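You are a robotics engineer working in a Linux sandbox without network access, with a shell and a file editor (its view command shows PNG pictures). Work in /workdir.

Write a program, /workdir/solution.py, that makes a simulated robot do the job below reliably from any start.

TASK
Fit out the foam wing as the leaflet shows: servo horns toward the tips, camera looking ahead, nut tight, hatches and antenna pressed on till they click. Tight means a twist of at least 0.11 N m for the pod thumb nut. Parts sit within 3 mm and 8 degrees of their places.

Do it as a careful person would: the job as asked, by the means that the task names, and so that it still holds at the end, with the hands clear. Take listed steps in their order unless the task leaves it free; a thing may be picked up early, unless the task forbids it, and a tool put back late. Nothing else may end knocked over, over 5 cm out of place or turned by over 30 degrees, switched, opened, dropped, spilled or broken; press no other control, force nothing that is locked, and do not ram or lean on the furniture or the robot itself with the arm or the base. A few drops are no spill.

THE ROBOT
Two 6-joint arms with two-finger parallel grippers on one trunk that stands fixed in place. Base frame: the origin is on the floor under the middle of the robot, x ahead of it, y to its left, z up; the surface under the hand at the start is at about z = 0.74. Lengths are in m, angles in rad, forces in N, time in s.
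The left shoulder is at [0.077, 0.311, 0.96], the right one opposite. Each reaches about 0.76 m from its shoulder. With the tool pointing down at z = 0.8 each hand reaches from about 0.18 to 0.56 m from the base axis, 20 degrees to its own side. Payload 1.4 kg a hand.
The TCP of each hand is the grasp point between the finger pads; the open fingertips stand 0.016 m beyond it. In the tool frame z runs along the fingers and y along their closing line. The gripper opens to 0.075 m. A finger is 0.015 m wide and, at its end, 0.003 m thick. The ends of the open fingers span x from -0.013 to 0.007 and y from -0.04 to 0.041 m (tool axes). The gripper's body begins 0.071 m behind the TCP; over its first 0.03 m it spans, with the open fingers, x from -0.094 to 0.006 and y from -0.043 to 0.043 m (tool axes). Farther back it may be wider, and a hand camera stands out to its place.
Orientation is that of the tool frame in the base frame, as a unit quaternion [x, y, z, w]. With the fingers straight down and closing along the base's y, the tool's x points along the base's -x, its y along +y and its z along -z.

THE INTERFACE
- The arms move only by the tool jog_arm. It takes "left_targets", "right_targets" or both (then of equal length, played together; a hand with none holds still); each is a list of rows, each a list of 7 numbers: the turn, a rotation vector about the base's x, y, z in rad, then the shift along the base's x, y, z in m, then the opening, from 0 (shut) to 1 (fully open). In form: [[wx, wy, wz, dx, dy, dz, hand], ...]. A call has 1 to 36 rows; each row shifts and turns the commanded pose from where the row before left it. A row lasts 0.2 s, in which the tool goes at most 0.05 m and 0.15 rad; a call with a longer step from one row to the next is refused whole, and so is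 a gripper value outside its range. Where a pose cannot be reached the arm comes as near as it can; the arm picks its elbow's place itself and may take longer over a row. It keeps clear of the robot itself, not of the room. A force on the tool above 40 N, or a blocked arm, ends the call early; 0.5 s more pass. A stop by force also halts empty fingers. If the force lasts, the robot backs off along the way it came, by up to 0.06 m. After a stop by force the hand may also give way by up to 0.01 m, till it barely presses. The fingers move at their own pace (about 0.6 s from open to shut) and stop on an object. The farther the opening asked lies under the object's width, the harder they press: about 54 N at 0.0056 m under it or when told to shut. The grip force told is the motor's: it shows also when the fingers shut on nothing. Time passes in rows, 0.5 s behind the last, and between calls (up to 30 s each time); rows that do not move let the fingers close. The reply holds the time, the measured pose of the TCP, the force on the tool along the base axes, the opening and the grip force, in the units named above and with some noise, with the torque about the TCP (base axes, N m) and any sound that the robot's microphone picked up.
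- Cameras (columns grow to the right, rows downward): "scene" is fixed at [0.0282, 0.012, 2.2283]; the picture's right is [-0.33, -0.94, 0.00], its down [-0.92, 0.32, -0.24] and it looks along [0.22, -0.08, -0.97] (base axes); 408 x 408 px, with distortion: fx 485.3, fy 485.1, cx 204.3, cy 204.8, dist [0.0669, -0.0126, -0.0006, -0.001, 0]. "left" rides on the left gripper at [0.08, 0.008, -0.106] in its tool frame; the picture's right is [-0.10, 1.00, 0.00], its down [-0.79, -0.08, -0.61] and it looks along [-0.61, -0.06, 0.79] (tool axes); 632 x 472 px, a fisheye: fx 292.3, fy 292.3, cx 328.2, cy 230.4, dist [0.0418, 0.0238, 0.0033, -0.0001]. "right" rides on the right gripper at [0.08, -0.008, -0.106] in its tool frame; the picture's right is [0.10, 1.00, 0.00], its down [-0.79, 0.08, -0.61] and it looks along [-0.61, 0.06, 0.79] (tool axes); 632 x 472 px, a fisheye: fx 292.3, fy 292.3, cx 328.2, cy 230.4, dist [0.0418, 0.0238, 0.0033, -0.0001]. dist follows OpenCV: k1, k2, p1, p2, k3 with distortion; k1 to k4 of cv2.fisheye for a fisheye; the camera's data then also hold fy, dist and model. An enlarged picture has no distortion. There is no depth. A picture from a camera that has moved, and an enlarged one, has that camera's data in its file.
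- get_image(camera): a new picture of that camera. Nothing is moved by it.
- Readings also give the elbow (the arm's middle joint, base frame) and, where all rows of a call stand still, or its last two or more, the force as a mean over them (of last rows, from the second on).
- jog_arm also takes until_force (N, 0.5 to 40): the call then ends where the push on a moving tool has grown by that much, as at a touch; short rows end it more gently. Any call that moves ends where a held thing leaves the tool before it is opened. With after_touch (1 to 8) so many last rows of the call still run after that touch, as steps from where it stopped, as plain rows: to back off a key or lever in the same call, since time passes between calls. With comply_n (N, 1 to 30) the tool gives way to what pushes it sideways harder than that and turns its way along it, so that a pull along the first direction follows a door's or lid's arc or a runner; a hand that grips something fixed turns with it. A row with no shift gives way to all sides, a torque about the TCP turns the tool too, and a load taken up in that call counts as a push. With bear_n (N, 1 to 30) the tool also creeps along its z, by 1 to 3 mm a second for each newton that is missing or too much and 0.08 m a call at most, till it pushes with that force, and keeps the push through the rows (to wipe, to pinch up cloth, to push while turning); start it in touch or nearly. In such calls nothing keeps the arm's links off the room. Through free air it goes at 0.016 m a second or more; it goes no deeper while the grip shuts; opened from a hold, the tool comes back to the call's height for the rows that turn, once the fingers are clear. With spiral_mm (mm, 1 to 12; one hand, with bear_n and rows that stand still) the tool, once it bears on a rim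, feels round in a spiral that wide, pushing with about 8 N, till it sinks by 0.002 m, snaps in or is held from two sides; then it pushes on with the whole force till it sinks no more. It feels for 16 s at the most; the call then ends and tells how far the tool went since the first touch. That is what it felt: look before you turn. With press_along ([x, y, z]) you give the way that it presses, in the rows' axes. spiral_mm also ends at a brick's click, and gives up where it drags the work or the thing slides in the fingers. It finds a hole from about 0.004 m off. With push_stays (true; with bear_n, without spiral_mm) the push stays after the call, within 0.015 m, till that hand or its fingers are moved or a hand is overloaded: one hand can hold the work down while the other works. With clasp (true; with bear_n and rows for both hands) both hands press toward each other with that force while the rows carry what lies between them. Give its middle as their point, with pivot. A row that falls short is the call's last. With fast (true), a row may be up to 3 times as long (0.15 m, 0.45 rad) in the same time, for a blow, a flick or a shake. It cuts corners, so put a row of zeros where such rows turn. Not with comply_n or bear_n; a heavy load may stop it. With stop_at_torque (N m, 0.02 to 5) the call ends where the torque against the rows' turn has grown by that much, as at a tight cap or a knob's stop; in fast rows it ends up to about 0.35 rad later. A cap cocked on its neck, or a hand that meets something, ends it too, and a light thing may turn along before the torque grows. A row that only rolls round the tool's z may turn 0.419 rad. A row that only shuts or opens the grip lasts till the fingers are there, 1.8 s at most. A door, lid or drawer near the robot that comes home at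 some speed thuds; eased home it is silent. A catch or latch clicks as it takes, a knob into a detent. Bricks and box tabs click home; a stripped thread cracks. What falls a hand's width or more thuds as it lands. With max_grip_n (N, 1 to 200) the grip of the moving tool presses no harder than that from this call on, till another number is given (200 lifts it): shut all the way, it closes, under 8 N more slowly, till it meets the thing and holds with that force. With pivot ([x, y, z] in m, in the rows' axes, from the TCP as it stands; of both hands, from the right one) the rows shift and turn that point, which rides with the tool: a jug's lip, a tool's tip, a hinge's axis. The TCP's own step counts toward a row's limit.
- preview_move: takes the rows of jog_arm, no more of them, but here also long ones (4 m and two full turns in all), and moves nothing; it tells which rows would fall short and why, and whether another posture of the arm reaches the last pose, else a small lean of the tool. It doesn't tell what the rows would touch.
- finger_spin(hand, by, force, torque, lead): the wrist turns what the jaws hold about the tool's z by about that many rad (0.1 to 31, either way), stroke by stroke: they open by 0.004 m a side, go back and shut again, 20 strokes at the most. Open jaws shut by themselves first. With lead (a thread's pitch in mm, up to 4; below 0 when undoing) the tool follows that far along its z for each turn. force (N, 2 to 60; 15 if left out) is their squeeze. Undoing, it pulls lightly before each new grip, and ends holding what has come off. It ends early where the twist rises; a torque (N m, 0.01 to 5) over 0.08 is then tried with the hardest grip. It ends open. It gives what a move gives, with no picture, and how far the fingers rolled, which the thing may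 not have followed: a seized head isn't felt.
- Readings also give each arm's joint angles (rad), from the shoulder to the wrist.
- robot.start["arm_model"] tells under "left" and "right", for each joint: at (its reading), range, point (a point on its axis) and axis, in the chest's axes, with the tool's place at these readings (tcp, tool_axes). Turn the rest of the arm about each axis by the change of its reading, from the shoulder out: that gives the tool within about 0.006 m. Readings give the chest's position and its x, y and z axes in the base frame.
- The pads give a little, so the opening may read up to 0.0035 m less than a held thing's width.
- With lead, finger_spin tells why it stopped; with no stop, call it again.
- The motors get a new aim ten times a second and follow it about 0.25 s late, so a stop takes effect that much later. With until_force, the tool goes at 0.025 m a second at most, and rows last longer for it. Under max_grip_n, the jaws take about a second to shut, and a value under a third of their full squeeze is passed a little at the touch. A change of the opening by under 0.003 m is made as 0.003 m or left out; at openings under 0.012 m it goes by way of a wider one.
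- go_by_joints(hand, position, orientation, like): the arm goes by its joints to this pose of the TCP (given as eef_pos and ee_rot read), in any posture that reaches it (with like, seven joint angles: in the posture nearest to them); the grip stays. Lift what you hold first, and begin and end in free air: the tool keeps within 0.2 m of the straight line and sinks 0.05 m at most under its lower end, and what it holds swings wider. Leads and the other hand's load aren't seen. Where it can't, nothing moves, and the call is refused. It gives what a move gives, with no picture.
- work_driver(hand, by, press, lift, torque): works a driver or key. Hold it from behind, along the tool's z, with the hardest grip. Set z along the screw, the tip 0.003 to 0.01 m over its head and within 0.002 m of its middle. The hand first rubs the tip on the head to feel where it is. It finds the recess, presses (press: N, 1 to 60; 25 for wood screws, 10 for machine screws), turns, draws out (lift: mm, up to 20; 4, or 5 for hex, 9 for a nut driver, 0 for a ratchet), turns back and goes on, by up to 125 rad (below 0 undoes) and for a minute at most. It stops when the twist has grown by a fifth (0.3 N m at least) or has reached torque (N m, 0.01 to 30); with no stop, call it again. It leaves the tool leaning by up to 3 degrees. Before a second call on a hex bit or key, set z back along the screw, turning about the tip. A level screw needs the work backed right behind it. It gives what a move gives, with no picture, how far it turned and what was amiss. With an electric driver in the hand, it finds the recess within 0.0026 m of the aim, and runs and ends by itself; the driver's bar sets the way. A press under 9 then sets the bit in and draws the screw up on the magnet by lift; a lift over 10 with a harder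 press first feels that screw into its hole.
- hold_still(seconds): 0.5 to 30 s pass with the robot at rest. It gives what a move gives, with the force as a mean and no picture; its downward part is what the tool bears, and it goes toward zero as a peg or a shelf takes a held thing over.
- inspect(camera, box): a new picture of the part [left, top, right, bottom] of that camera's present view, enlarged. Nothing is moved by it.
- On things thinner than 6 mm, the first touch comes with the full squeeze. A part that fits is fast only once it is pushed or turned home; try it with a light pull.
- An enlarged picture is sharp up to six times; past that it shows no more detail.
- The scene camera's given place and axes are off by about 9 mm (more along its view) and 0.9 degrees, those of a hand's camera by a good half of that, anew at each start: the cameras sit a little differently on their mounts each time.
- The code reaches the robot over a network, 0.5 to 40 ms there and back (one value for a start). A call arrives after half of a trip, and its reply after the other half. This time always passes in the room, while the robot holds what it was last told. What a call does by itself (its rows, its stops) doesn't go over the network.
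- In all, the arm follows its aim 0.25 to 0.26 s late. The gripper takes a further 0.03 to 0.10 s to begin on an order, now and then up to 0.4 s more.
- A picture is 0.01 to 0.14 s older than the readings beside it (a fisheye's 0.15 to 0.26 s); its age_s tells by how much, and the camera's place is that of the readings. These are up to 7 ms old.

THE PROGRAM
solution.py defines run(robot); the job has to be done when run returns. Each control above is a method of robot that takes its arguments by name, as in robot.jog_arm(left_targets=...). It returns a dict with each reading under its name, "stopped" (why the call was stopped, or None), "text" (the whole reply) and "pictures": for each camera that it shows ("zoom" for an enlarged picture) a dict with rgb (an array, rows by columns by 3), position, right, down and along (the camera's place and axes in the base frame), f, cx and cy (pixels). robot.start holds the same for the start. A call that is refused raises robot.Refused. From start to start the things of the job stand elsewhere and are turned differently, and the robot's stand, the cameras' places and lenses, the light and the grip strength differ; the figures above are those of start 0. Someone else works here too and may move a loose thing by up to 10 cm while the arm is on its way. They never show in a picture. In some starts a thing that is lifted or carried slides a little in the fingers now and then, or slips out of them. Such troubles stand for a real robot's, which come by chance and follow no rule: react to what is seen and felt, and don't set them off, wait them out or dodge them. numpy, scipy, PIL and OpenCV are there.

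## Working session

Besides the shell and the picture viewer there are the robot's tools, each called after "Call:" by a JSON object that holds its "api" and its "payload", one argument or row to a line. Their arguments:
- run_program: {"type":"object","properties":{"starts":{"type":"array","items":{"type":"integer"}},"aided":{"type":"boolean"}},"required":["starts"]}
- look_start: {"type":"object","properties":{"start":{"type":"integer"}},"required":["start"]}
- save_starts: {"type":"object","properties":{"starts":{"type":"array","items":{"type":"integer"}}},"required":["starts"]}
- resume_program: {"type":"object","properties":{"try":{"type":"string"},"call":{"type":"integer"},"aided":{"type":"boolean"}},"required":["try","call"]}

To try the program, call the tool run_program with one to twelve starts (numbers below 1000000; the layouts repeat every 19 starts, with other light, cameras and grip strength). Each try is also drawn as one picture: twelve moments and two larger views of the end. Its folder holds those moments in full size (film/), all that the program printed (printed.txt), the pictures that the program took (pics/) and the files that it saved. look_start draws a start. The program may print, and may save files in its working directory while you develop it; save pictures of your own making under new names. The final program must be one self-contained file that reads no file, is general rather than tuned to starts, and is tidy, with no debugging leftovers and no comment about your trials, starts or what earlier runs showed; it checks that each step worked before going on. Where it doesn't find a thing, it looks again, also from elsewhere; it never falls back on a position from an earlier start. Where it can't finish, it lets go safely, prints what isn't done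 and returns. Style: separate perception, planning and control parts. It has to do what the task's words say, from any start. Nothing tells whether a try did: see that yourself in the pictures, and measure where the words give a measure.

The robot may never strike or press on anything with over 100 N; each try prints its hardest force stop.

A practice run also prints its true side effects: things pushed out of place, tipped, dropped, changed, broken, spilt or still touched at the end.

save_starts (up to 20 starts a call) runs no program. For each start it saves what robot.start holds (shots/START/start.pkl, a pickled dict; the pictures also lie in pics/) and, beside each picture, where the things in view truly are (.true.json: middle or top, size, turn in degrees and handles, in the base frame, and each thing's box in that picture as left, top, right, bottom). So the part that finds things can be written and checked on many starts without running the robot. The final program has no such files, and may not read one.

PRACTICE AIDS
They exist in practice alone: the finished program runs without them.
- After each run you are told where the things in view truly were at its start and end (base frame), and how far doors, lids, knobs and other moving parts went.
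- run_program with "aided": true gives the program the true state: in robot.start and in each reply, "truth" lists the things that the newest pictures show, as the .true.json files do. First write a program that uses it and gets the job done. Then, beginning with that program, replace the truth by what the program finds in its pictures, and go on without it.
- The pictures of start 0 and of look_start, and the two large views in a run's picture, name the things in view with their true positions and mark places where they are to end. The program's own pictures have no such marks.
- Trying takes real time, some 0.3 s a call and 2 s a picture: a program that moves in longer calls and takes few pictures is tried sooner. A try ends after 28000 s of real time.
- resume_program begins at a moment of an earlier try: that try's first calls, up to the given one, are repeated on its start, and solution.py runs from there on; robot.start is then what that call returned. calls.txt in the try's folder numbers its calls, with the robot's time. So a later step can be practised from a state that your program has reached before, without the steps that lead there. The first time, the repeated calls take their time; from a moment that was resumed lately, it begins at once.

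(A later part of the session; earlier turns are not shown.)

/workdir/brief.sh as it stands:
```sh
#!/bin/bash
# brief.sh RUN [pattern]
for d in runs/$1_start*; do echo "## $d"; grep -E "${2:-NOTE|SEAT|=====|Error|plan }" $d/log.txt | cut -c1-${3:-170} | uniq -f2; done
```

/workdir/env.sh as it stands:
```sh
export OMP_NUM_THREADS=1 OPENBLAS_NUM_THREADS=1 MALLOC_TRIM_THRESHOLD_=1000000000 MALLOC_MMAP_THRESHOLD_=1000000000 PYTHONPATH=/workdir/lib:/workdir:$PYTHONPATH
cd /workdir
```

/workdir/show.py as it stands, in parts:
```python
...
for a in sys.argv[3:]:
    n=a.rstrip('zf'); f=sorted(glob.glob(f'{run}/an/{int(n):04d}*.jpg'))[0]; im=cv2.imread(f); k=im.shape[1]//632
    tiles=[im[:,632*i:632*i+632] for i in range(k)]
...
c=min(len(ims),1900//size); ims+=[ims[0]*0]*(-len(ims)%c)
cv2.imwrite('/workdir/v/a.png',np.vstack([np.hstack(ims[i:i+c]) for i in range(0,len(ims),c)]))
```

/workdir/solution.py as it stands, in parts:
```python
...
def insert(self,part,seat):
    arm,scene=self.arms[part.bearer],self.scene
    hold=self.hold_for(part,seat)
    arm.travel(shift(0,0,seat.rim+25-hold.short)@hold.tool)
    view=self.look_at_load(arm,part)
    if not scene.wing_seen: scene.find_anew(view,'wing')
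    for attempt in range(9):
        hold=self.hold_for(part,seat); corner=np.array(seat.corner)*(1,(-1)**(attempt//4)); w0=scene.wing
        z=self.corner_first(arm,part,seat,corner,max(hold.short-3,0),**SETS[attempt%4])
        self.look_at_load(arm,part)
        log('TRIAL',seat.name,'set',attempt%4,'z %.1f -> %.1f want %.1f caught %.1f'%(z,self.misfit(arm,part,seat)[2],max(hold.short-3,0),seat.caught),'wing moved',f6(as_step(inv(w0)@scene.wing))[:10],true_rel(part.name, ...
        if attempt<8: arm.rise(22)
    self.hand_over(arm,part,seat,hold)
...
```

```bash
cd /workdir; ./brief.sh 019 'NOTE|SEAT|Error|TRIAL|plan ' | sed -e 's/wing moved/wm/; s/yaw.*tilt/tilt/; s/^\[[0-9]* [0-9]*s\] TRIAL//'
```

```text
## runs/019_start0
[16 31s] plan 2.4s battery battery 0.9 left tilt 15 head -3 open 43 short 0.0 > left tilt 15 head 1 open 38 short 5.4 tip (-1.6 0.0 14.2) w 34.0
 battery set 0 z 3.1 -> 0.4 want 4.2 caught 9.0 wm (-2.7 1.4  TRUE (-61.0 -0.9 28.0) tilt 0 z [16, 41]
 battery set 1 z 4.2 -> 5.1 want 4.2 caught 9.0 wm (-2.1 -0.2 TRUE (-61.0 -0.9 28.0) tilt 1 z [16, 41]
 battery set 2 z 3.5 -> 5.6 want 4.2 caught 9.0 wm (-1.8 5.0  TRUE (-61.0 -1.0 29.0) tilt 1 z [17, 41]
 battery set 3 z 3.3 -> 3.8 want 4.2 caught 9.0 wm (-1.5 3.4  TRUE (-61.0 -0.1 29.0) tilt 1 z [17, 41]
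 battery set 0 z 2.4 -> 3.0 want 4.2 caught 9.0 wm (-2.1 -0.8 TRUE (-61.0 0.0 27.0) tilt 1 z [15, 40]
 battery set 1 z 2.7 -> 3.5 want 4.2 caught 9.0 wm (-4.1 -0.9 TRUE (-61.0 0.0 27.0) tilt 1 z [15, 40]
 battery set 2 z 3.5 -> 4.8 want 4.2 caught 9.0 wm (-5.2 -1.0 TRUE (-62.0 0.0 27.0) tilt 1 z [14, 40]
 battery set 3 z 2.7 -> 3.4 want 4.2 caught 9.0 wm (-4.3 -1.3 TRUE (-62.0 1.0 28.0) tilt 1 z [15, 40]
 battery set 0 z 3.5 -> 3.6 want 4.2 caught 9.0 wm (-4.0 4.3  TRUE (-61.0 -0.1 28.0) tilt 1 z [16, 41]
[126 152s] SEAT battery h -0.0 lean 0.8 0.86 (0.1 -0.2 -0.0) TRUE (-61.0 -0.1 24.0) tilt 0 z [12, 36]
[126 152s] plan 1.9s autopilot autopilot 1.5 left tilt 30 head -3 open 45 short 0.0 > left tilt 30 head -1 open 40 short 7.5 tip (2.6 0.0 6.6) w 36.0
[137 171s] NOTE autopilot: the autopilot cannot be put in as it is held
[145 184s] plan 1.0s autopilot autopilot 3.9 left tilt 45 head 68 open 45 short 0.0 > left tilt 45 head -1 open 40 short 7.5 tip (-4.4 0.0 10.8) w 36.0
[193 331s] NOTE autopilot: the autopilot is not to be found
[413 999s] plan 2.6s right servo right servo 3.3 right tilt 30 head -4 open 30 short 0.0 > right tilt 30 head -2 open 28 short 6.9 tip (5.0 0.0 6.9) w 24.0
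[413 999s] plan 0.8s right servo right servo 2.8 right tilt 15 head 86 open 32 short 0.0 > right tilt 15 head 88 open 27 short 6.9 tip (0.0 -4.5 7.1) w 23.0
 right servo set 0 z 7.4 -> 9.1 want 3.9 caught 6.9 wm (-1.7 -0.1 TRUE (67.1 -120.9 26.0) tilt 1 z [13, 39]
 right servo set 1 z 5.6 -> 6.8 want 3.9 caught 6.9 wm (-1.0 0.8  TRUE (65.3 -122.9 25.0) tilt 0 z [12, 37]
 right servo set 2 z 6.0 -> 7.6 want 3.9 caught 6.9 wm (-1.4 -0.7 TRUE (64.3 -121.9 25.0) tilt 0 z [12, 37]
 right servo set 3 z 5.7 -> 7.1 want 3.9 caught 6.9 wm (-2.7 -0.9 TRUE (63.5 -122.9 25.0) tilt 1 z [12, 37]
 right servo set 0 z 5.7 -> 7.0 want 3.9 caught 6.9 wm (-1.2 -1.6 TRUE (65.6 -120.9 25.0) tilt 0 z [12, 37]
 right servo set 1 z 5.6 -> 7.0 want 3.9 caught 6.9 wm (-2.1 0.5  TRUE (61.7 -122.1 24.0) tilt 1 z [12, 37]
 right servo set 2 z 5.6 -> 7.0 want 3.9 caught 6.9 wm (-1.0 0.3  TRUE (65.8 -120.9 24.0) tilt 0 z [12, 37]
 right servo set 3 z 5.6 -> 7.2 want 3.9 caught 6.9 wm (-1.6 0.1  TRUE (61.8 -121.2 25.0) tilt 1 z [12, 37]
 right servo set 0 z 7.2 -> 9.2 want 3.9 caught 6.9 wm (-2.2 0.6  TRUE (67.9 -119.8 26.0) tilt 1 z [13, 39]
[526 1126s] SEAT right servo h 4.7 lean 24.0 0.86 (-0.3 2.3 5.8) TRUE (63.3 -124.3 22.0) tilt 31 z [5, 39]
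## runs/019_start1
[16 32s] plan 3.0s radio receiver radio receiver 1.0 left tilt 15 head -87 open 23 short 0.0 > left tilt 15 head -89 open 18 short 6.0 tip (0.0 0.9 7.0) w 14.0
 radio receiver set 0 z 5.0 -> 6.2 want 3.0 caught 7.5 wm (1.8 5.4 0 TRUE (-6.0 -1.9 32.0) tilt 1 z [24, 40]
 radio receiver set 1 z 2.8 -> 3.2 want 3.0 caught 7.5 wm (0.9 -1.2  TRUE (-6.0 0.0 29.0) tilt 1 z [21, 37]
 radio receiver set 2 z 5.2 -> 7.8 want 4.5 caught 7.5 wm (1.6 2.9 0 TRUE (-7.0 -2.0 32.0) tilt 1 z [25, 40]
 radio receiver set 3 z 2.8 -> 3.3 want 4.5 caught 7.5 wm (1.5 -0.5  TRUE (-7.0 0.0 29.0) tilt 1 z [21, 37]
 radio receiver set 0 z 3.0 -> 11.2 want 4.5 caught 7.5 wm (6.4 -2.4  TRUE (-8.0 0.2 29.0) tilt 0 z [22, 37]
[82 116s] NOTE radio receiver: the receiver cannot be put in as it is held
[91 131s] plan 2.5s radio receiver radio receiver 0.7 right tilt 0 head 135 open 37 short 0.0 > right tilt 0 head 1 open 32 short 6.0 tip (-1.5 0.0 6.1) w 28.0
[95 142s] plan 2.0s radio receiver radio receiver 0.7 right tilt nan head 135 open 37 short 0.0 > right tilt 0 head 1 open 32 short 6.0 tip (-1.5 0.0 6.1) w 28.0
[98 147s] plan 7.7s radio receiver table inf
[98 147s] NOTE radio receiver: there is no way to bring the receiver to its place
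[98 147s] plan 7.0s radio receiver table inf
[98 147s] NOTE radio receiver: there is no way to bring the receiver to its place
[98 147s] plan 7.2s radio receiver table inf
[98 147s] NOTE radio receiver: there is no way to bring the receiver to its place
[98 147s] plan 4.7s radio receiver table inf
[98 147s] NOTE radio receiver: there is no way to bring the receiver to its place
[98 147s] plan 7.1s radio receiver table inf
[98 147s] NOTE radio receiver: there is no way to bring the receiver to its place
[98 147s] plan 2.4s video transmitter video transmitter 2.0 left tilt 15 head -85 open 37 short 0.0 > left tilt 15 head -89 open 32 short 8.8 tip (0.0 1.1 5.1) w 28.0
 video transmitter set 0 z 6.3 -> 7.1 want 5.8 caught 8.8 wm (4.3 -2.6  TRUE (-10.0 -72.0 30.0) tilt 0 z [19, 41]
 video transmitter set 1 z 5.1 -> 6.5 want 5.8 caught 8.8 wm (1.4 2.3 0 TRUE (-10.0 -72.0 31.0) tilt 1 z [19, 42]
 video transmitter set 2 z 6.4 -> 7.0 want 5.8 caught 8.8 wm (2.6 -1.0  TRUE (-10.0 -72.0 30.0) tilt 1 z [19, 41]
 video transmitter set 3 z 4.8 -> 6.5 want 5.8 caught 8.8 wm (1.3 3.8 0 TRUE (-10.0 -72.0 31.0) tilt 0 z [19, 42]
 video transmitter set 0 z -4.4 -> -3.1 want 5.8 caught 8.8 wm (2.4 -1.0  TRUE (1.0 -87.0 41.0) tilt 3 z [29, 53]
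 video transmitter set 1 z -8.1 -> -7.3 want 5.8 caught 8.8 wm (0.0 0.0 0 TRUE (1.0 -85.0 38.0) tilt 3 z [26, 50]
 video transmitter set 2 z 8.9 -> 9.0 want 5.8 caught 8.8 wm (-0.3 -0.0 TRUE (-10.0 -72.0 33.0) tilt 2 z [21, 44]
 video transmitter set 3 z -7.2 -> -7.2 want 5.8 caught 8.8 wm (0.9 1.2 0 TRUE (0.0 -83.0 34.0) tilt 1 z [22, 45]
 video transmitter set 0 z 6.7 -> 7.7 want 5.8 caught 8.8 wm (3.3 -0.9  TRUE (-11.2 -70.8 31.0) tilt 1 z [20, 42]
[204 296s] SEAT video transmitter h 1.4 lean 13.9 0.50 (1.6 2.2 1.7) TRUE (-10.3 -71.8 24.0) tilt 0 z [13, 35]
[204 296s] plan 1.5s spar spar 1.4 right tilt 0 head -2 open 14 short 0.0 > right tilt 0 head 92 open 12 short 13.5 tip (0.0 -1.0 5.6) w 5.0
 spar set 0 z 10.0 -> 11.0 want 10.5 caught 13.5 wm (-0.2 1.2  TRUE (20.0 -0.3 26.0) tilt 3 z [18, 33]
 spar set 1 z 9.7 -> 10.9 want 10.5 caught 13.5 wm (-0.8 -0.7 TRUE (21.0 0.7 25.0) tilt 1 z [19, 32]
 spar set 2 z 9.9 -> 11.2 want 10.5 caught 13.5 wm (1.8 2.9 0 TRUE (21.0 0.7 25.0) tilt 2 z [19, 32]
 spar set 3 z 10.2 -> 11.1 want 10.5 caught 13.5 wm (0.9 1.3 0 TRUE (21.0 0.7 26.0) tilt 2 z [18, 34]
 spar set 0 z 11.0 -> 11.5 want 10.5 caught 13.5 wm (0.4 0.4 0 TRUE (19.9 -3.3 27.0) tilt 2 z [20, 34]
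 spar set 1 z 10.8 -> 11.2 want 10.5 caught 13.5 wm (0.0 0.1 0 TRUE (19.9 -4.3 27.0) tilt 2 z [21, 34]
 spar set 2 z 10.9 -> 11.3 want 10.5 caught 13.5 wm (1.7 -3.3  TRUE (20.0 -1.3 27.0) tilt 2 z [19, 34]
 spar set 3 z 10.2 -> 10.7 want 10.5 caught 13.5 wm (1.1 -2.2  TRUE (21.0 -1.3 27.0) tilt 1 z [19, 35]
 spar set 0 z 10.6 -> 11.7 want 10.5 caught 13.5 wm (0.8 -0.5  TRUE (20.0 0.7 26.0) tilt 1 z [20, 32]
[310 410s] SEAT spar h 0.2 lean 0.3 0.87 (-0.4 -0.4 0.2) TRUE (20.0 0.7 16.0) tilt 0 z [10, 22]
## runs/019_start4
[20 37s] plan 2.1s satellite receiver satellite receiver 1.0 left tilt 0 head 89 open 33 short 0.0 > left tilt 0 head -89 open 28 short 7.5 tip (0.0 3.6 5.8) w 24.0
 satellite receiver set 0 z 4.9 -> 5.3 want 6.0 caught 9.0 wm (1.3 0.0 0 TRUE (-10.7 72.2 26.0) tilt 1 z [18, 35]
 satellite receiver set 1 z 4.4 -> 5.5 want 6.0 caught 9.0 wm (0.2 -0.5  TRUE (-10.8 71.2 27.0) tilt 1 z [18, 36]
 satellite receiver set 2 z 7.4 -> 10.6 want 6.0 caught 9.0 wm (0.6 -1.6  TRUE (-9.7 73.2 30.0) tilt 0 z [22, 39]
 satellite receiver set 3 z 4.2 -> 5.4 want 6.0 caught 9.0 wm (2.0 0.1 0 TRUE (-11.0 71.0 27.0) tilt 1 z [18, 35]
 satellite receiver set 0 z 8.7 -> 9.5 want 6.0 caught 9.0 wm (-0.2 1.7  TRUE (-9.0 71.0 30.0) tilt 0 z [22, 39]
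 satellite receiver set 1 z 8.0 -> 9.3 want 6.0 caught 9.0 wm (1.4 -1.2  TRUE (-10.0 72.0 30.0) tilt 1 z [22, 39]
 satellite receiver set 2 z 5.2 -> 6.2 want 6.0 caught 9.0 wm (2.2 2.8 0 TRUE (-10.3 72.8 27.0) tilt 1 z [18, 36]
 satellite receiver set 3 z 4.7 -> 5.5 want 6.0 caught 9.0 wm (2.0 2.6 0 TRUE (-10.5 71.6 27.0) tilt 1 z [18, 36]
 satellite receiver set 0 z 4.5 -> 5.4 want 6.0 caught 9.0 wm (0.1 0.0 0 TRUE (-10.5 71.6 27.0) tilt 1 z [18, 35]
[128 165s] SEAT satellite receiver h 1.7 lean 3.4 0.82 (-0.5 0.8 1.8) TRUE (-9.5 71.6 22.0) tilt 0 z [13, 30]
[128 165s] plan 2.6s autopilot autopilot 1.6 left tilt 30 head 15 open 45 short 0.0 > left tilt 30 head -2 open 40 short 4.5 tip (1.1 0.0 9.1) w 36.0
[131 174s] plan 0.8s autopilot autopilot 1.6 left tilt 30 head 16 open 45 short 0.0 > left tilt 30 head -2 open 40 short 7.5 tip (-0.5 0.0 6.5) w 36.0
 autopilot set 0 z 4.5 -> 6.1 want 4.5 caught 7.5 wm (-0.6 -0.4 TRUE (47.1 -1.4 32.0) tilt 1 z [24, 40]
 autopilot set 1 z 5.2 -> 6.2 want 4.5 caught 7.5 wm (-0.9 -2.5 TRUE (47.1 -0.6 33.0) tilt 0 z [25, 41]
 autopilot set 2 z 5.6 -> 6.9 want 4.5 caught 7.5 wm (-3.4 -3.5 TRUE (47.1 -0.6 32.0) tilt 1 z [24, 40]
 autopilot set 3 z 7.1 -> 8.5 want 4.5 caught 7.5 wm (-1.7 -5.9 TRUE (45.1 0.0 34.0) tilt 1 z [26, 43]
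 autopilot set 0 z 4.6 -> 6.0 want 4.5 caught 7.5 wm (-1.7 1.3  TRUE (47.1 -0.6 33.0) tilt 1 z [24, 41]
 autopilot set 1 z 6.2 -> 6.5 want 4.5 caught 7.5 wm (-1.6 2.5  TRUE (46.1 -0.7 33.0) tilt 1 z [25, 42]
 autopilot set 2 z 4.7 -> 6.1 want 4.5 caught 7.5 wm (-1.4 1.1  TRUE (47.0 0.4 32.0) tilt 1 z [24, 40]
 autopilot set 3 z 5.4 -> 6.4 want 4.5 caught 7.5 wm (-2.0 1.6  TRUE (46.0 0.3 33.0) tilt 1 z [25, 41]
 autopilot set 0 z 5.2 -> 6.5 want 4.5 caught 7.5 wm (-1.9 -0.5 TRUE (47.0 0.4 33.0) tilt 2 z [24, 41]
[245 294s] SEAT autopilot h -0.2 lean 0.3 0.85 (0.1 0.6 -0.2) TRUE (47.0 0.4 27.0) tilt 0 z [19, 35]
[245 294s] plan 2.4s radio receiver radio receiver 1.1 left tilt 15 head -72 open 23 short 0.0 > left tilt 15 head -93 open 18 short 6.0 tip (0.0 4.0 7.0) w 14.0
[248 301s] plan 0.9s radio receiver radio receiver 2.0 left tilt 15 head -72 open 23 short 0.0 > left tilt 15 head -92 open 18 short 6.0 tip (0.0 -8.1 7.0) w 14.0
 radio receiver set 0 z 2.6 -> 3.6 want 3.0 caught 7.5 wm (0.0 0.0 0 TRUE (-9.1 2.4 31.0) tilt 7 z [21, 40]
[270 328s] NOTE radio receiver: the receiver cannot be put in as it is held
[279 338s] plan 1.9s radio receiver radio receiver 0.7 right tilt 0 head 90 open 23 short 0.0 > right tilt 0 head 87 open 18 short 6.0 tip (0.0 1.0 6.1) w 14.0
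[289 364s] plan 2.0s radio receiver radio receiver 0.7 right tilt 0 head 90 open 23 short 0.0 > right tilt 0 head 85 open 18 short 6.0 tip (0.0 1.0 6.1) w 14.0
[299 390s] plan 1.8s radio receiver radio receiver 0.7 right tilt 0 head 90 open 23 short 0.0 > right tilt 0 head 85 open 18 short 6.0 tip (0.0 1.0 6.1) w 14.0
[309 416s] plan 2.3s radio receiver radio receiver 0.7 right tilt nan head 90 open 23 short 0.0 > right tilt 0 head 85 open 18 short 6.0 tip (0.0 1.0 6.1) w 14.0
[319 442s] plan 1.8s radio receiver radio receiver 0.7 right tilt 0 head 90 open 23 short 0.0 > right tilt 0 head 85 open 18 short 6.0 tip (0.0 1.0 6.1) w 14.0
[323 451s] plan 1.4s radio receiver radio receiver 0.8 right tilt nan head 90 open 23 short 0.0 > right tilt 0 head 85 open 18 short 6.0 tip (0.0 1.0 6.1) w 14.0
[334 466s] NOTE radio receiver: the receiver cannot be put in as it is held
## runs/019_start7
[24 59s] plan 1.5s right servo right servo 3.8 right tilt 30 head 90 open 32 short 0.0 > right tilt 30 head 91 open 27 short 6.9 tip (0.0 4.7 8.1) w 23.0
[24 59s] plan 0.4s right servo right servo 3.6 right tilt 15 head 90 open 32 short 0.0 > right tilt 15 head 91 open 27 short 6.9 tip (0.0 -4.5 7.1) w 23.0
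 right servo set 0 z 5.5 -> 6.8 want 3.9 caught 6.9 wm (-1.1 0.3  TRUE (65.9 -122.1 25.0) tilt 1 z [12, 37]
[51 100s] NOTE right servo: the servo slipped out of the fingers
[53 102s] plan 0.6s right servo right servo 3.8 right tilt 30 head 90 open 32 short 0.0 > right tilt 30 head 91 open 27 short 6.9 tip (0.0 4.7 8.1) w 23.0
 right servo set 0 z 9.2 -> 13.5 want 3.9 caught 6.9 wm (-2.6 -1.5 TRUE (89.0 -112.5 29.0) tilt 4 z [16, 43]
 right servo set 1 z 5.9 -> 7.1 want 3.9 caught 6.9 wm (-9.2 -4.7 TRUE (71.5 -121.5 25.0) tilt 1 z [12, 37]
 right servo set 2 z 4.0 -> 5.9 want 3.9 caught 6.9 wm (-0.4 -3.2 TRUE (64.7 -121.9 24.0) tilt 0 z [11, 36]
[100 157s] NOTE right servo: the servo slipped out of the fingers
[112 186s] plan 1.9s right servo right servo 1.5 right tilt 15 head -2 open 33 short 0.0 > right tilt 15 head -3 open 28 short 6.9 tip (1.9 0.0 6.2) w 24.0
[116 202s] plan 1.1s right servo right servo 2.4 right tilt 7 head -2 open 33 short 0.0 > right tilt 15 head -3 open 28 short 5.2 tip (5.2 0.0 7.4) w 24.0
 right servo set 0 z 3.9 -> 3.7 want 3.9 caught 6.9 wm (-2.0 -2.3 TRUE (63.7 -123.0 23.0) tilt 0 z [10, 36]
 right servo set 1 z 4.7 -> 5.2 want 3.9 caught 6.9 wm (-3.4 -1.1 TRUE (62.8 -121.2 24.0) tilt 1 z [11, 36]
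 right servo set 2 z 3.1 -> 4.1 want 3.9 caught 6.9 wm (-2.9 -1.9 TRUE (63.0 -121.3 22.0) tilt 1 z [10, 35]
 right servo set 3 z 4.2 -> 4.8 want 3.9 caught 6.9 wm (-2.2 -1.6 TRUE (63.4 -122.4 23.0) tilt 1 z [10, 36]
 right servo set 0 z 1.7 -> 3.9 want 3.9 caught 6.9 wm (-1.2 2.1  TRUE (63.4 -120.6 22.0) tilt 1 z [10, 35]
[179 269s] NOTE right servo: the servo slipped out of the fingers
[184 273s] plan 2.5s right servo right servo 1.6 right tilt 15 head -7 open 33 short 0.0 > right tilt 15 head -7 open 28 short 6.9 tip (-0.6 0.0 7.7) w 24.0
[187 279s] plan 9.7s right servo table inf
[187 279s] NOTE right servo: there is no way to bring the servo to its place
[187 279s] plan 6.8s right servo table inf
[187 279s] NOTE right servo: there is no way to bring the servo to its place
[187 279s] plan 6.6s right servo table inf
[187 279s] NOTE right servo: there is no way to bring the servo to its place
[187 279s] plan 0.6s motor driver motor driver 2.7 left tilt 15 head -84 open 42 short 0.0 > left tilt 15 head -7 open 40 short 6.0 tip (-0.7 0.0 6.6) w 36.0
[191 313s] plan 6.9s motor driver table 6.1 left tilt 0 head 95 open 42 short 0.0 > left tilt 0 head 45 open 40 short 0.0 tip (-0.9 0.0 8.9) w 36.0
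[194 329s] plan 0.2s motor driver motor driver 1.2 left tilt 0 head -85 open 45 short 0.0 > left tilt 15 head -7 open 40 short 6.0 tip (-0.7 0.0 6.6) w 36.0
 motor driver set 0 z 4.1 -> 7.5 want 1.5 caught 7.5 wm (-0.7 -0.6 TRUE (72.9 5.9 34.0) tilt 16 z [24, 43]
 motor driver set 1 z 1.6 -> 8.0 want 1.5 caught 7.5 wm (0.2 -0.9  TRUE (73.0 4.9 35.0) tilt 16 z [26, 45]
 motor driver set 2 z 6.3 -> 7.6 want 0.0 caught 7.5 wm (-3.0 0.5  TRUE (76.7 0.4 34.0) tilt 16 z [24, 43]
 motor driver set 3 z 6.3 -> 6.4 want 0.0 caught 7.5 wm (1.0 -0.1  TRUE (76.0 -4.0 33.0) tilt 15 z [24, 43]
 motor driver set 0 z -0.9 -> -1.2 want 0.0 caught 7.5 wm (2.5 0.8 0 TRUE (74.6 -0.2 28.0) tilt 14 z [18, 37]
 motor driver set 1 z -0.1 -> 0.1 want 0.0 caught 7.5 wm (-0.4 5.2  TRUE (74.4 -0.4 28.0) tilt 13 z [19, 37]
 motor driver set 2 z 2.7 -> 4.1 want 0.0 caught 7.5 wm (1.2 3.0 0 TRUE (77.4 -0.1 32.0) tilt 13 z [23, 41]
 motor driver set 3 z -0.9 -> -0.6 want 0.0 caught 7.5 wm (-0.4 3.2  TRUE (74.2 1.6 28.0) tilt 12 z [19, 37]
 motor driver set 0 z -0.0 -> 1.1 want 0.0 caught 7.5 wm (-0.3 4.9  TRUE (74.2 0.3 29.0) tilt 12 z [20, 38]
[304 441s] SEAT motor driver h 0.1 lean 0.4 0.87 (-0.2 0.3 0.1) TRUE (75.3 -0.6 26.0) tilt 0 z [19, 34]
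[304 441s] plan 3.3s video transmitter video transmitter 1.6 left tilt 15 head -90 open 37 short 0.0 > left tilt 15 head -96 open 32 short 8.8 tip (0.0 -3.0 5.1) w 28.0
 video transmitter set 0 z 7.5 -> 9.3 want 5.8 caught 8.8 wm (-0.3 -0.3 TRUE (-10.5 -75.4 32.0) tilt 0 z [21, 43]
 video transmitter set 1 z 6.7 -> 10.4 want 5.8 caught 8.8 wm (1.0 0.3 0 TRUE (-10.8 -71.4 31.0) tilt 1 z [20, 42]
 video transmitter set 2 z 6.5 -> 8.2 want 5.8 caught 8.8 wm (2.3 1.0 0 TRUE (-9.8 -71.3 31.0) tilt 1 z [19, 42]
 video transmitter set 3 z 6.5 -> 7.9 want 5.8 caught 8.8 wm (1.1 4.4 0 TRUE (-10.8 -71.4 31.0) tilt 1 z [19, 42]
 video transmitter set 0 z 6.6 -> 8.2 want 5.8 caught 8.8 wm (-0.1 2.4  TRUE (-11.8 -71.5 30.0) tilt 2 z [19, 42]
 video transmitter set 1 z 6.4 -> 8.1 want 5.8 caught 8.8 wm (1.9 1.5 0 TRUE (-10.7 -72.4 30.0) tilt 1 z [19, 42]
 video transmitter set 2 z 6.7 -> 8.3 want 5.8 caught 8.8 wm (-0.1 1.5  TRUE (-9.7 -72.3 31.0) tilt 0 z [19, 42]
 video transmitter set 3 z 6.7 -> 8.2 want 5.8 caught 8.8 wm (1.7 0.0 0 TRUE (-9.7 -72.3 31.0) tilt 1 z [20, 42]
 video transmitter set 0 z 6.5 -> 8.3 want 5.8 caught 8.8 wm (1.6 1.1 0 TRUE (-11.0 -72.1 30.0) tilt 1 z [19, 42]
[412 558s] SEAT video transmitter h 0.5 lean 1.5 0.59 (0.3 -0.1 0.5) TRUE (-11.0 -72.1 24.0) tilt 0 z [13, 35]
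## runs/019_start9
[16 31s] plan 1.6s motor driver motor driver 1.6 right tilt 30 head 88 open 24 short 0.0 > right tilt 30 head 91 open 19 short 7.5 tip (0.0 -3.1 6.3) w 15.0
 motor driver set 0 z 4.6 -> 6.4 want 4.5 caught 7.5 wm (0.1 0.9 0 TRUE (75.0 0.7 32.0) tilt 1 z [24, 39]
 motor driver set 1 z 4.7 -> 6.3 want 4.5 caught 7.5 wm (-0.0 1.3  TRUE (76.0 -0.3 32.0) tilt 1 z [24, 40]
 motor driver set 2 z 4.6 -> 6.3 want 4.5 caught 7.5 wm (1.2 -0.7  TRUE (75.0 0.7 32.0) tilt 1 z [24, 39]
 motor driver set 3 z 4.6 -> 6.3 want 4.5 caught 7.5 wm (0.4 -0.3  TRUE (76.0 -0.3 32.0) tilt 2 z [24, 40]
 motor driver set 0 z 4.2 -> 6.0 want 4.5 caught 7.5 wm (0.6 1.4 0 TRUE (76.0 0.7 31.0) tilt 1 z [23, 39]
 motor driver set 1 z 4.5 -> 5.9 want 4.5 caught 7.5 wm (0.3 -0.4  TRUE (76.0 0.7 31.0) tilt 1 z [24, 39]
 motor driver set 2 z 4.3 -> 6.3 want 4.5 caught 7.5 wm (0.6 0.5 0 TRUE (76.0 -0.3 31.0) tilt 1 z [23, 39]
 motor driver set 3 z 4.4 -> 5.8 want 4.5 caught 7.5 wm (1.5 0.2 0 TRUE (76.0 1.7 31.0) tilt 1 z [24, 39]
 motor driver set 0 z 4.6 -> 5.9 want 4.5 caught 7.5 wm (1.0 -1.0  TRUE (75.0 -0.3 31.0) tilt 1 z [24, 39]
[120 151s] SEAT motor driver h -0.1 lean 0.3 0.86 (-0.3 -0.0 -0.1) TRUE (75.0 -0.3 26.0) tilt 0 z [19, 34]
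[120 151s] plan 2.0s spar spar 1.4 right tilt nan head 8 open 14 short 0.0 > right tilt 0 head 91 open 12 short 13.5 tip (0.0 -1.0 5.6) w 5.0
 spar set 0 z 10.6 -> 11.2 want 10.5 caught 13.5 wm (1.3 0.1 0 TRUE (21.0 0.7 28.0) tilt 3 z [20, 37]
 spar set 1 z 10.6 -> 10.8 want 10.5 caught 13.5 wm (0.2 -0.3  TRUE (21.0 0.7 29.0) tilt 2 z [20, 37]
 spar set 2 z 10.2 -> 10.6 want 10.5 caught 13.5 wm (0.6 0.8 0 TRUE (20.0 0.7 29.0) tilt 3 z [19, 38]
 spar set 3 z 10.0 -> 10.3 want 10.5 caught 13.5 wm (0.6 0.3 0 TRUE (20.0 0.7 29.0) tilt 3 z [19, 39]
 spar set 0 z 12.1 -> 13.9 want 10.5 caught 13.5 wm (-1.2 1.3  TRUE (23.9 -4.4 32.0) tilt 2 z [24, 41]
 spar set 1 z 12.3 -> 13.7 want 10.5 caught 13.5 wm (-0.2 0.3  TRUE (23.9 -3.4 33.0) tilt 2 z [24, 42]
 spar set 2 z 12.3 -> 13.7 want 10.5 caught 13.5 wm (-0.4 0.4  TRUE (25.9 -7.4 33.0) tilt 2 z [23, 42]
 spar set 3 z 12.2 -> 13.8 want 10.5 caught 13.5 wm (-0.1 -0.4 TRUE (23.9 -4.4 33.0) tilt 2 z [22, 43]
 spar set 0 z 8.5 -> 9.2 want 10.5 caught 13.5 wm (1.6 -0.0  TRUE (20.0 1.7 29.0) tilt 3 z [18, 40]
[229 270s] SEAT spar h 0.3 lean 0.3 0.88 (-0.4 -0.3 0.3) TRUE (20.0 0.7 16.0) tilt 0 z [10, 22]
[229 270s] plan 3.1s satellite receiver satellite receiver 1.2 left tilt 15 head -92 open 33 short 0.0 > left tilt 15 head -89 open 28 short 7.5 tip (0.0 1.1 6.7) w 24.0
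 satellite receiver set 0 z 3.6 -> 4.1 want 4.5 caught 9.0 wm (-1.0 -1.4 TRUE (-9.8 71.2 26.0) tilt 1 z [17, 35]
 satellite receiver set 1 z 3.7 -> 4.2 want 4.5 caught 9.0 wm (-0.6 -0.1 TRUE (-9.8 71.2 26.0) tilt 1 z [17, 35]
 satellite receiver set 2 z 3.5 -> 3.7 want 4.5 caught 9.0 wm (0.1 -0.1  TRUE (-10.7 72.2 26.0) tilt 1 z [17, 35]
 satellite receiver set 3 z 4.2 -> 4.1 want 4.5 caught 9.0 wm (-0.1 -0.7 TRUE (-10.8 71.2 26.0) tilt 0 z [17, 35]
 satellite receiver set 0 z 3.3 -> 3.7 want 4.5 caught 9.0 wm (0.8 1.4 0 TRUE (-11.0 72.0 26.0) tilt 1 z [17, 35]
 satellite receiver set 1 z 3.8 -> 4.2 want 4.5 caught 9.0 wm (0.4 2.1 0 TRUE (-10.0 73.0 26.0) tilt 1 z [17, 35]
 satellite receiver set 2 z 5.0 -> 1.4 want 4.5 caught 9.0 wm (1.0 2.6 0 TRUE (-11.0 73.0 25.0) tilt 0 z [16, 33]
[311 369s] NOTE satellite receiver: the satellite cannot be put in as it is held
[323 388s] plan 2.6s satellite receiver satellite receiver 1.0 right tilt 0 head -0 open 33 short 0.0 > right tilt 0 head 90 open 28 short 7.5 tip (0.0 -1.6 5.8) w 24.0
 satellite receiver set 0 z 5.7 -> 7.0 want 6.0 caught 9.0 wm (0.5 0.1 0 TRUE (-10.0 72.0 27.0) tilt 1 z [19, 36]
 satellite receiver set 1 z 6.3 -> 7.7 want 6.0 caught 9.0 wm (0.6 -0.9  TRUE (-11.0 72.0 28.0) tilt 1 z [19, 37]
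 satellite receiver set 2 z 5.4 -> 6.6 want 6.0 caught 9.0 wm (1.0 -1.6  TRUE (-11.0 72.0 27.0) tilt 1 z [19, 36]
 satellite receiver set 3 z 6.3 -> 7.3 want 6.0 caught 9.0 wm (0.0 -3.5  TRUE (-11.0 71.0 28.0) tilt 1 z [19, 36]
 satellite receiver set 0 z 5.6 -> 7.4 want 6.0 caught 9.0 wm (-0.4 -0.2 TRUE (-11.0 73.0 28.0) tilt 1 z [19, 36]
 satellite receiver set 1 z 5.2 -> 6.9 want 6.0 caught 9.0 wm (0.1 -1.2  TRUE (-11.0 72.0 27.0) tilt 0 z [19, 36]
 satellite receiver set 2 z 6.0 -> 7.4 want 6.0 caught 9.0 wm (0.6 0.2 0 TRUE (-11.0 72.0 28.0) tilt 1 z [19, 36]
 satellite receiver set 3 z 6.2 -> 7.7 want 6.0 caught 9.0 wm (0.6 0.8 0 TRUE (-11.0 72.0 27.0) tilt 1 z [19, 36]
 satellite receiver set 0 z 6.0 -> 6.9 want 6.0 caught 9.0 wm (1.4 -1.0  TRUE (-11.0 71.0 28.0) tilt 1 z [19, 36]
[429 503s] SEAT satellite receiver h 1.5 lean 2.3 0.81 (-0.3 -1.2 1.5) TRUE (-10.0 72.0 22.0) tilt 0 z [13, 30]
```

```bash
cd /workdir; source env.sh
L(){ awk -F'[][ ]' -v a=$2 -v b=$3 '$2>=a && $2<=b' runs/$1/log.txt | grep -E "${4:-.}" | sed -e 's/-> ([^)]*)//' | cut -c1-${5:-190}; }; declare -f L >> env.sh
L 019_start1 150 172 'look|TRIAL'; L 019_start0 127 150 'look|locate|letter|NOTE|search'; L 019_start4 279 300 'look|locate|letter|NOTE|search'; L 019_start7 187 212 'look|locate|letter|NOTE|search'
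```

```text
[153 244s] look L wing (-3.0 2.2 -3.5 | -0.0 0.4 0.3) load 0.78 (-0.0 0.0 -0.0 | 0.0 0.0 -0.0) rel (-3.6 5.6 18.8 | 1.1 4.6 0.3) TRUE (-12.0 -70.0 47.0) yaw 0 tilt 4 z [35, 60]
[159 250s] look L NO WING (0.5 -0.7 1.4 | -0.1 -0.2 0.1) load 0.81 (-0.2 -0.1 0.1 | -0.0 0.2 -0.1) rel (-3.9 5.9 -3.1 | 1.4 0.7 0.0) TRUE (1.0 -87.0 41.0) yaw 0 tilt 3 z [29, 53]
[159 250s] TRIAL video transmitter set 0 z -4.4 -> -3.1 want 5.8 caught 8.8 wing moved (2.4 -1.0  TRUE (1.0 -87.0 41.0) yaw 0 tilt 3 z [29, 53]
[163 254s] look L NO WING (0.4 -0.6 1.0 | -0.1 -0.2 0.1) load 0.79 (0.1 0.0 -0.2 | -0.0 0.1 0.1) rel (4.1 -8.5 35.4 | -0.9 2.6 0.1) TRUE (-21.0 -62.0 39.0) yaw 0 tilt 6 z [26, 52]
[169 260s] look L NO WING (0.3 -0.4 0.8 | -0.0 -0.1 0.1) load 0.00 (-0.0 -0.0 -0.0 | 0.0 0.0 0.0) rel (-5.4 9.2 -7.3 | 1.3 0.9 0.5) TRUE (1.0 -85.0 38.0) yaw 0 tilt 3 z [26, 50]
[169 260s] TRIAL video transmitter set 1 z -8.1 -> -7.3 want 5.8 caught 8.8 wing moved (0.0 0.0 0 TRUE (1.0 -85.0 38.0) yaw 0 tilt 3 z [26, 50]
[129 159s] look L wing (-1.3 -1.5 2.3 | -0.1 0.2 -0.2)
[129 159s] lettering green up 1.0 0.482
[129 159s] locate 1.4s autopilot True 0.74 (-1.2 -13.8 1.3 | -0.0 -0.0 1.0) up 1.00 oriented True
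[137 171s] look L wing (0.4 0.0 -1.6 | -0.4 -0.3 -0.3) load 0.79 (-1.4 -0.0 4.3 | -0.0 21.9 0.0) rel (-4.2 -0.5 33.5 | -0.5 21.4 -0.9) TRUE (46.0 -1.2 64.0) yaw -1 tilt 1 z [56, 72]
[137 171s] NOTE autopilot: the autopilot cannot be put in as it is held
[140 178s] look L wing (1.0 -0.5 1.6 | 0.3 -0.5 0.5) load 0.78 (0.2 -0.0 -0.3 | 0.0 0.1 0.0)  
[148 187s] look L wing (-0.3 0.4 -0.1 | 0.0 0.1 0.0)
[148 187s] locate 1.1s autopilot False 0.78 (0.0 0.0 0.0 | 0.0 0.0 0.0) up 0.00 oriented True
[148 187s] search 5s autop:0.00
[283 348s] look R NO WING (4.2 1.9 -3.5 | -1.0 0.5 -0.4)
[283 348s] lettering white up -0.1 0.012
[283 348s] locate 1.5s receiver True 0.64 (1.2 17.3 9.7 | -59.4 -67.2 67.4) up 0.12 oriented False
[287 360s] look L wing (9.3 -13.7 0.0 | 0.3 -0.2 1.7)
[287 360s] lettering white up 1.0 0.686
[287 360s] locate 1.0s receiver True 0.67 (-20.3 7.4 -1.8 | 59.3 67.2 -67.5) up 1.00 oriented True
[293 374s] look R NO WING (0.3 -2.0 -0.5 | -0.2 -0.0 -0.3)
[293 374s] lettering white up -0.1 0.016
[293 374s] locate 1.3s receiver True 0.65 (-9.7 3.6 8.9 | -81.5 5.3 3.2) up 0.15 oriented False
[297 385s] look L wing (0.1 0.1 0.1 | 0.0 -0.0 -0.0)
[297 385s] lettering white up 1.0 0.689
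[297 385s] locate 1.0s receiver True 0.65 (8.0 6.7 -10.3 | 81.5 -4.8 -3.8) up 1.00 oriented True
[187 279s] look R wing (0.3 2.4 1.3 | -0.8 0.1 0.1)
[187 279s] locate 3.7s servo True 0.81 (1.6 1.2 -7.7 | -0.0 -6.3 -0.2) up 0.99 oriented True
[187 279s] NOTE right servo: there is no way to bring the servo to its place
[187 279s] NOTE right servo: there is no way to bring the servo to its place
[187 279s] NOTE right servo: there is no way to bring the servo to its place
[191 313s] look L NO WING (-0.3 0.5 -0.8 | 0.1 0.1 -0.0)
[191 313s] lettering red up 1.0 0.507
[191 313s] lettering red up 0.0 0.047
[191 313s] locate 1.1s motor driver True 0.73 (-21.2 -0.5 -0.3 | 0.0 0.0 -0.9) up 1.00 oriented True
[194 329s] look L NO WING (-0.4 1.1 6.0 | -0.1 -1.5 0.0)
[194 329s] lettering red up 1.0 0.471
[194 329s] locate 1.1s motor driver True 0.58 (21.8 -0.4 5.7 | -0.0 -15.4 -0.1) up 0.96 oriented True
[197 337s] look L NO WING (0.1 -0.5 -5.5 | 0.0 1.3 0.0)
[197 337s] locate 0.2s motor driver True 0.69 (0.2 1.7 -3.9 | 0.3 0.3 1.0) up 0.97 oriented True
[205 347s] look L wing (-2.2 1.9 -5.0 | 0.7 0.5 0.4) load 0.85 (-0.5 0.0 1.6 | 0.1 0.5 -0.1) rel (-0.5 1.5 33.3 | 0.7 0.7 0.4) TRUE (73.4 2.0 59.0) yaw 1 tilt 15 z [50, 69]
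[208 350s] look L wing (-3.6 4.2 -2.5 | -0.7 -0.7 -0.2) load 0.88 (-0.5 -0.0 0.7 | -0.0 -0.1 0.0) rel (-6.0 9.0 7.3 | 4.2 10.3 0.4) TRUE (70.7 6.6 37.0) yaw 1 tilt 7 z [27, 47]
```

```bash
cd /workdir; source env.sh; L 019_start1 147 160 . 170; cat > show2.py <<'E'
import sys,glob,cv2,numpy as np
size=int(sys.argv[1]); ims=[]
for a in sys.argv[2:]:
    r,a=a.split(':'); run=f"/workdir/runs/{r.replace('_','_start')}"
    for a in a.split(','):
        n=a.rstrip('zf'); f=sorted(glob.glob(f'{run}/an/{int(n):04d}*.jpg'))[0]; im=cv2.imread(f); k=im.shape[1]//632
        tiles=[im[:,632*i:632*i+632] for i in range(k)]
        for t in (tiles[:1] if a[-1]=='z' else tiles[-1:] if a[-1]=='f' else tiles):
            t=cv2.resize(t,(size,size),interpolation=cv2.INTER_AREA); cv2.putText(t,r+':'+n,(3,14),0,0.5,(255,0,255)); ims.append(t)
c=min(len(ims),1900//size); ims+=[ims[0]*0]*(-len(ims)%c)
cv2.imwrite('/workdir/v/a.png',np.vstack([np.hstack(ims[i:i+c]) for i in range(0,len(ims),c)]))
E
python3 show2.py 460 019_0:137 019_4:283 019_7:191f,194 019_1:153f
```

```text
[147 240s] L 5r (-2.4 -0.7 -0.4)  F (-1.5 1.9 0.1) w26.9 rel (1.3 3.1 4.8 | -0.2 0.2 -0.1)  
[149 240s] look L wing (-0.4 -1.6 1.7 | 0.6 -0.1 0.0) load 0.73 (0.1 0.0 -0.1 | -0.0 -0.0 0.1) rel (0.9 1.7 6.5 | 0.3 -0.0 -0.2) TRUE (-10.0 -72.0 31.0) yaw 0 tilt 0 z [1
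[149 240s] TRIAL video transmitter set 3 z 4.8 -> 6.5 want 5.8 caught 8.8 wing moved (1.3 3.8 0 TRUE (-10.0 -72.0 31.0) yaw 0 tilt 0 z [19, 42]
[150 242s] L 2r (-0.1 0.2 22.0)  F (1.7 -2.4 -0.4) w26.9 rel (-0.5 3.2 21.7 | 0.9 0.2 -0.3)  
[151 244s] L 5r (0.6 -1.3 -3.2)  F (-1.6 2.6 0.1) w26.9 rel (-0.5 3.5 22.3 | 1.1 4.2 0.1)  
[153 244s] look L wing (-3.0 2.2 -3.5 | -0.0 0.4 0.3) load 0.78 (-0.0 0.0 -0.0 | 0.0 0.0 -0.0) rel (-3.6 5.6 18.8 | 1.1 4.6 0.3) TRUE (-12.0 -70.0 47.0) yaw 0 tilt 4 z [3
[154 246s] L 3r (1.7 -3.8 -5.7)  F (-0.7 1.4 -0.1) w26.9 rel (-0.6 1.4 15.2 | 0.8 4.4 0.3)  
[155 247s] L 2r (-1.4 0.2 -5.8)  F (-1.8 0.0 2.2) w26.9 rel (-2.7 3.9 8.4 | 1.9 4.7 0.2)  
[156 248s] L 4r (5.8 -6.9 -0.7)  F (-1.3 0.5 0.6) w26.9 rel (-2.8 3.8 8.4 | 1.9 4.7 0.2)  left hand out of reach, approached as far as the arm can: row 2 (row 2: the arm 
[157 250s] L 4r (-2.3 1.1 -2.7)  F (1.9 -3.2 -0.6) w26.9 rel (-4.5 6.9 -4.4 | 1.2 0.9 -0.1)  
[159 250s] look L NO WING (0.5 -0.7 1.4 | -0.1 -0.2 0.1) load 0.81 (-0.2 -0.1 0.1 | -0.0 0.2 -0.1) rel (-3.9 5.9 -3.1 | 1.4 0.7 0.0) TRUE (1.0 -87.0 41.0) yaw 0 tilt 3 z 
[159 250s] TRIAL video transmitter set 0 z -4.4 -> -3.1 want 5.8 caught 8.8 wing moved (2.4 -1.0  TRUE (1.0 -87.0 41.0) yaw 0 tilt 3 z [29, 53]
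[160 252s] L 2r (-0.1 0.2 22.0)  F (1.0 0.3 0.0) w26.9 rel (-2.2 3.6 22.5 | 0.5 0.1 0.1)  
```

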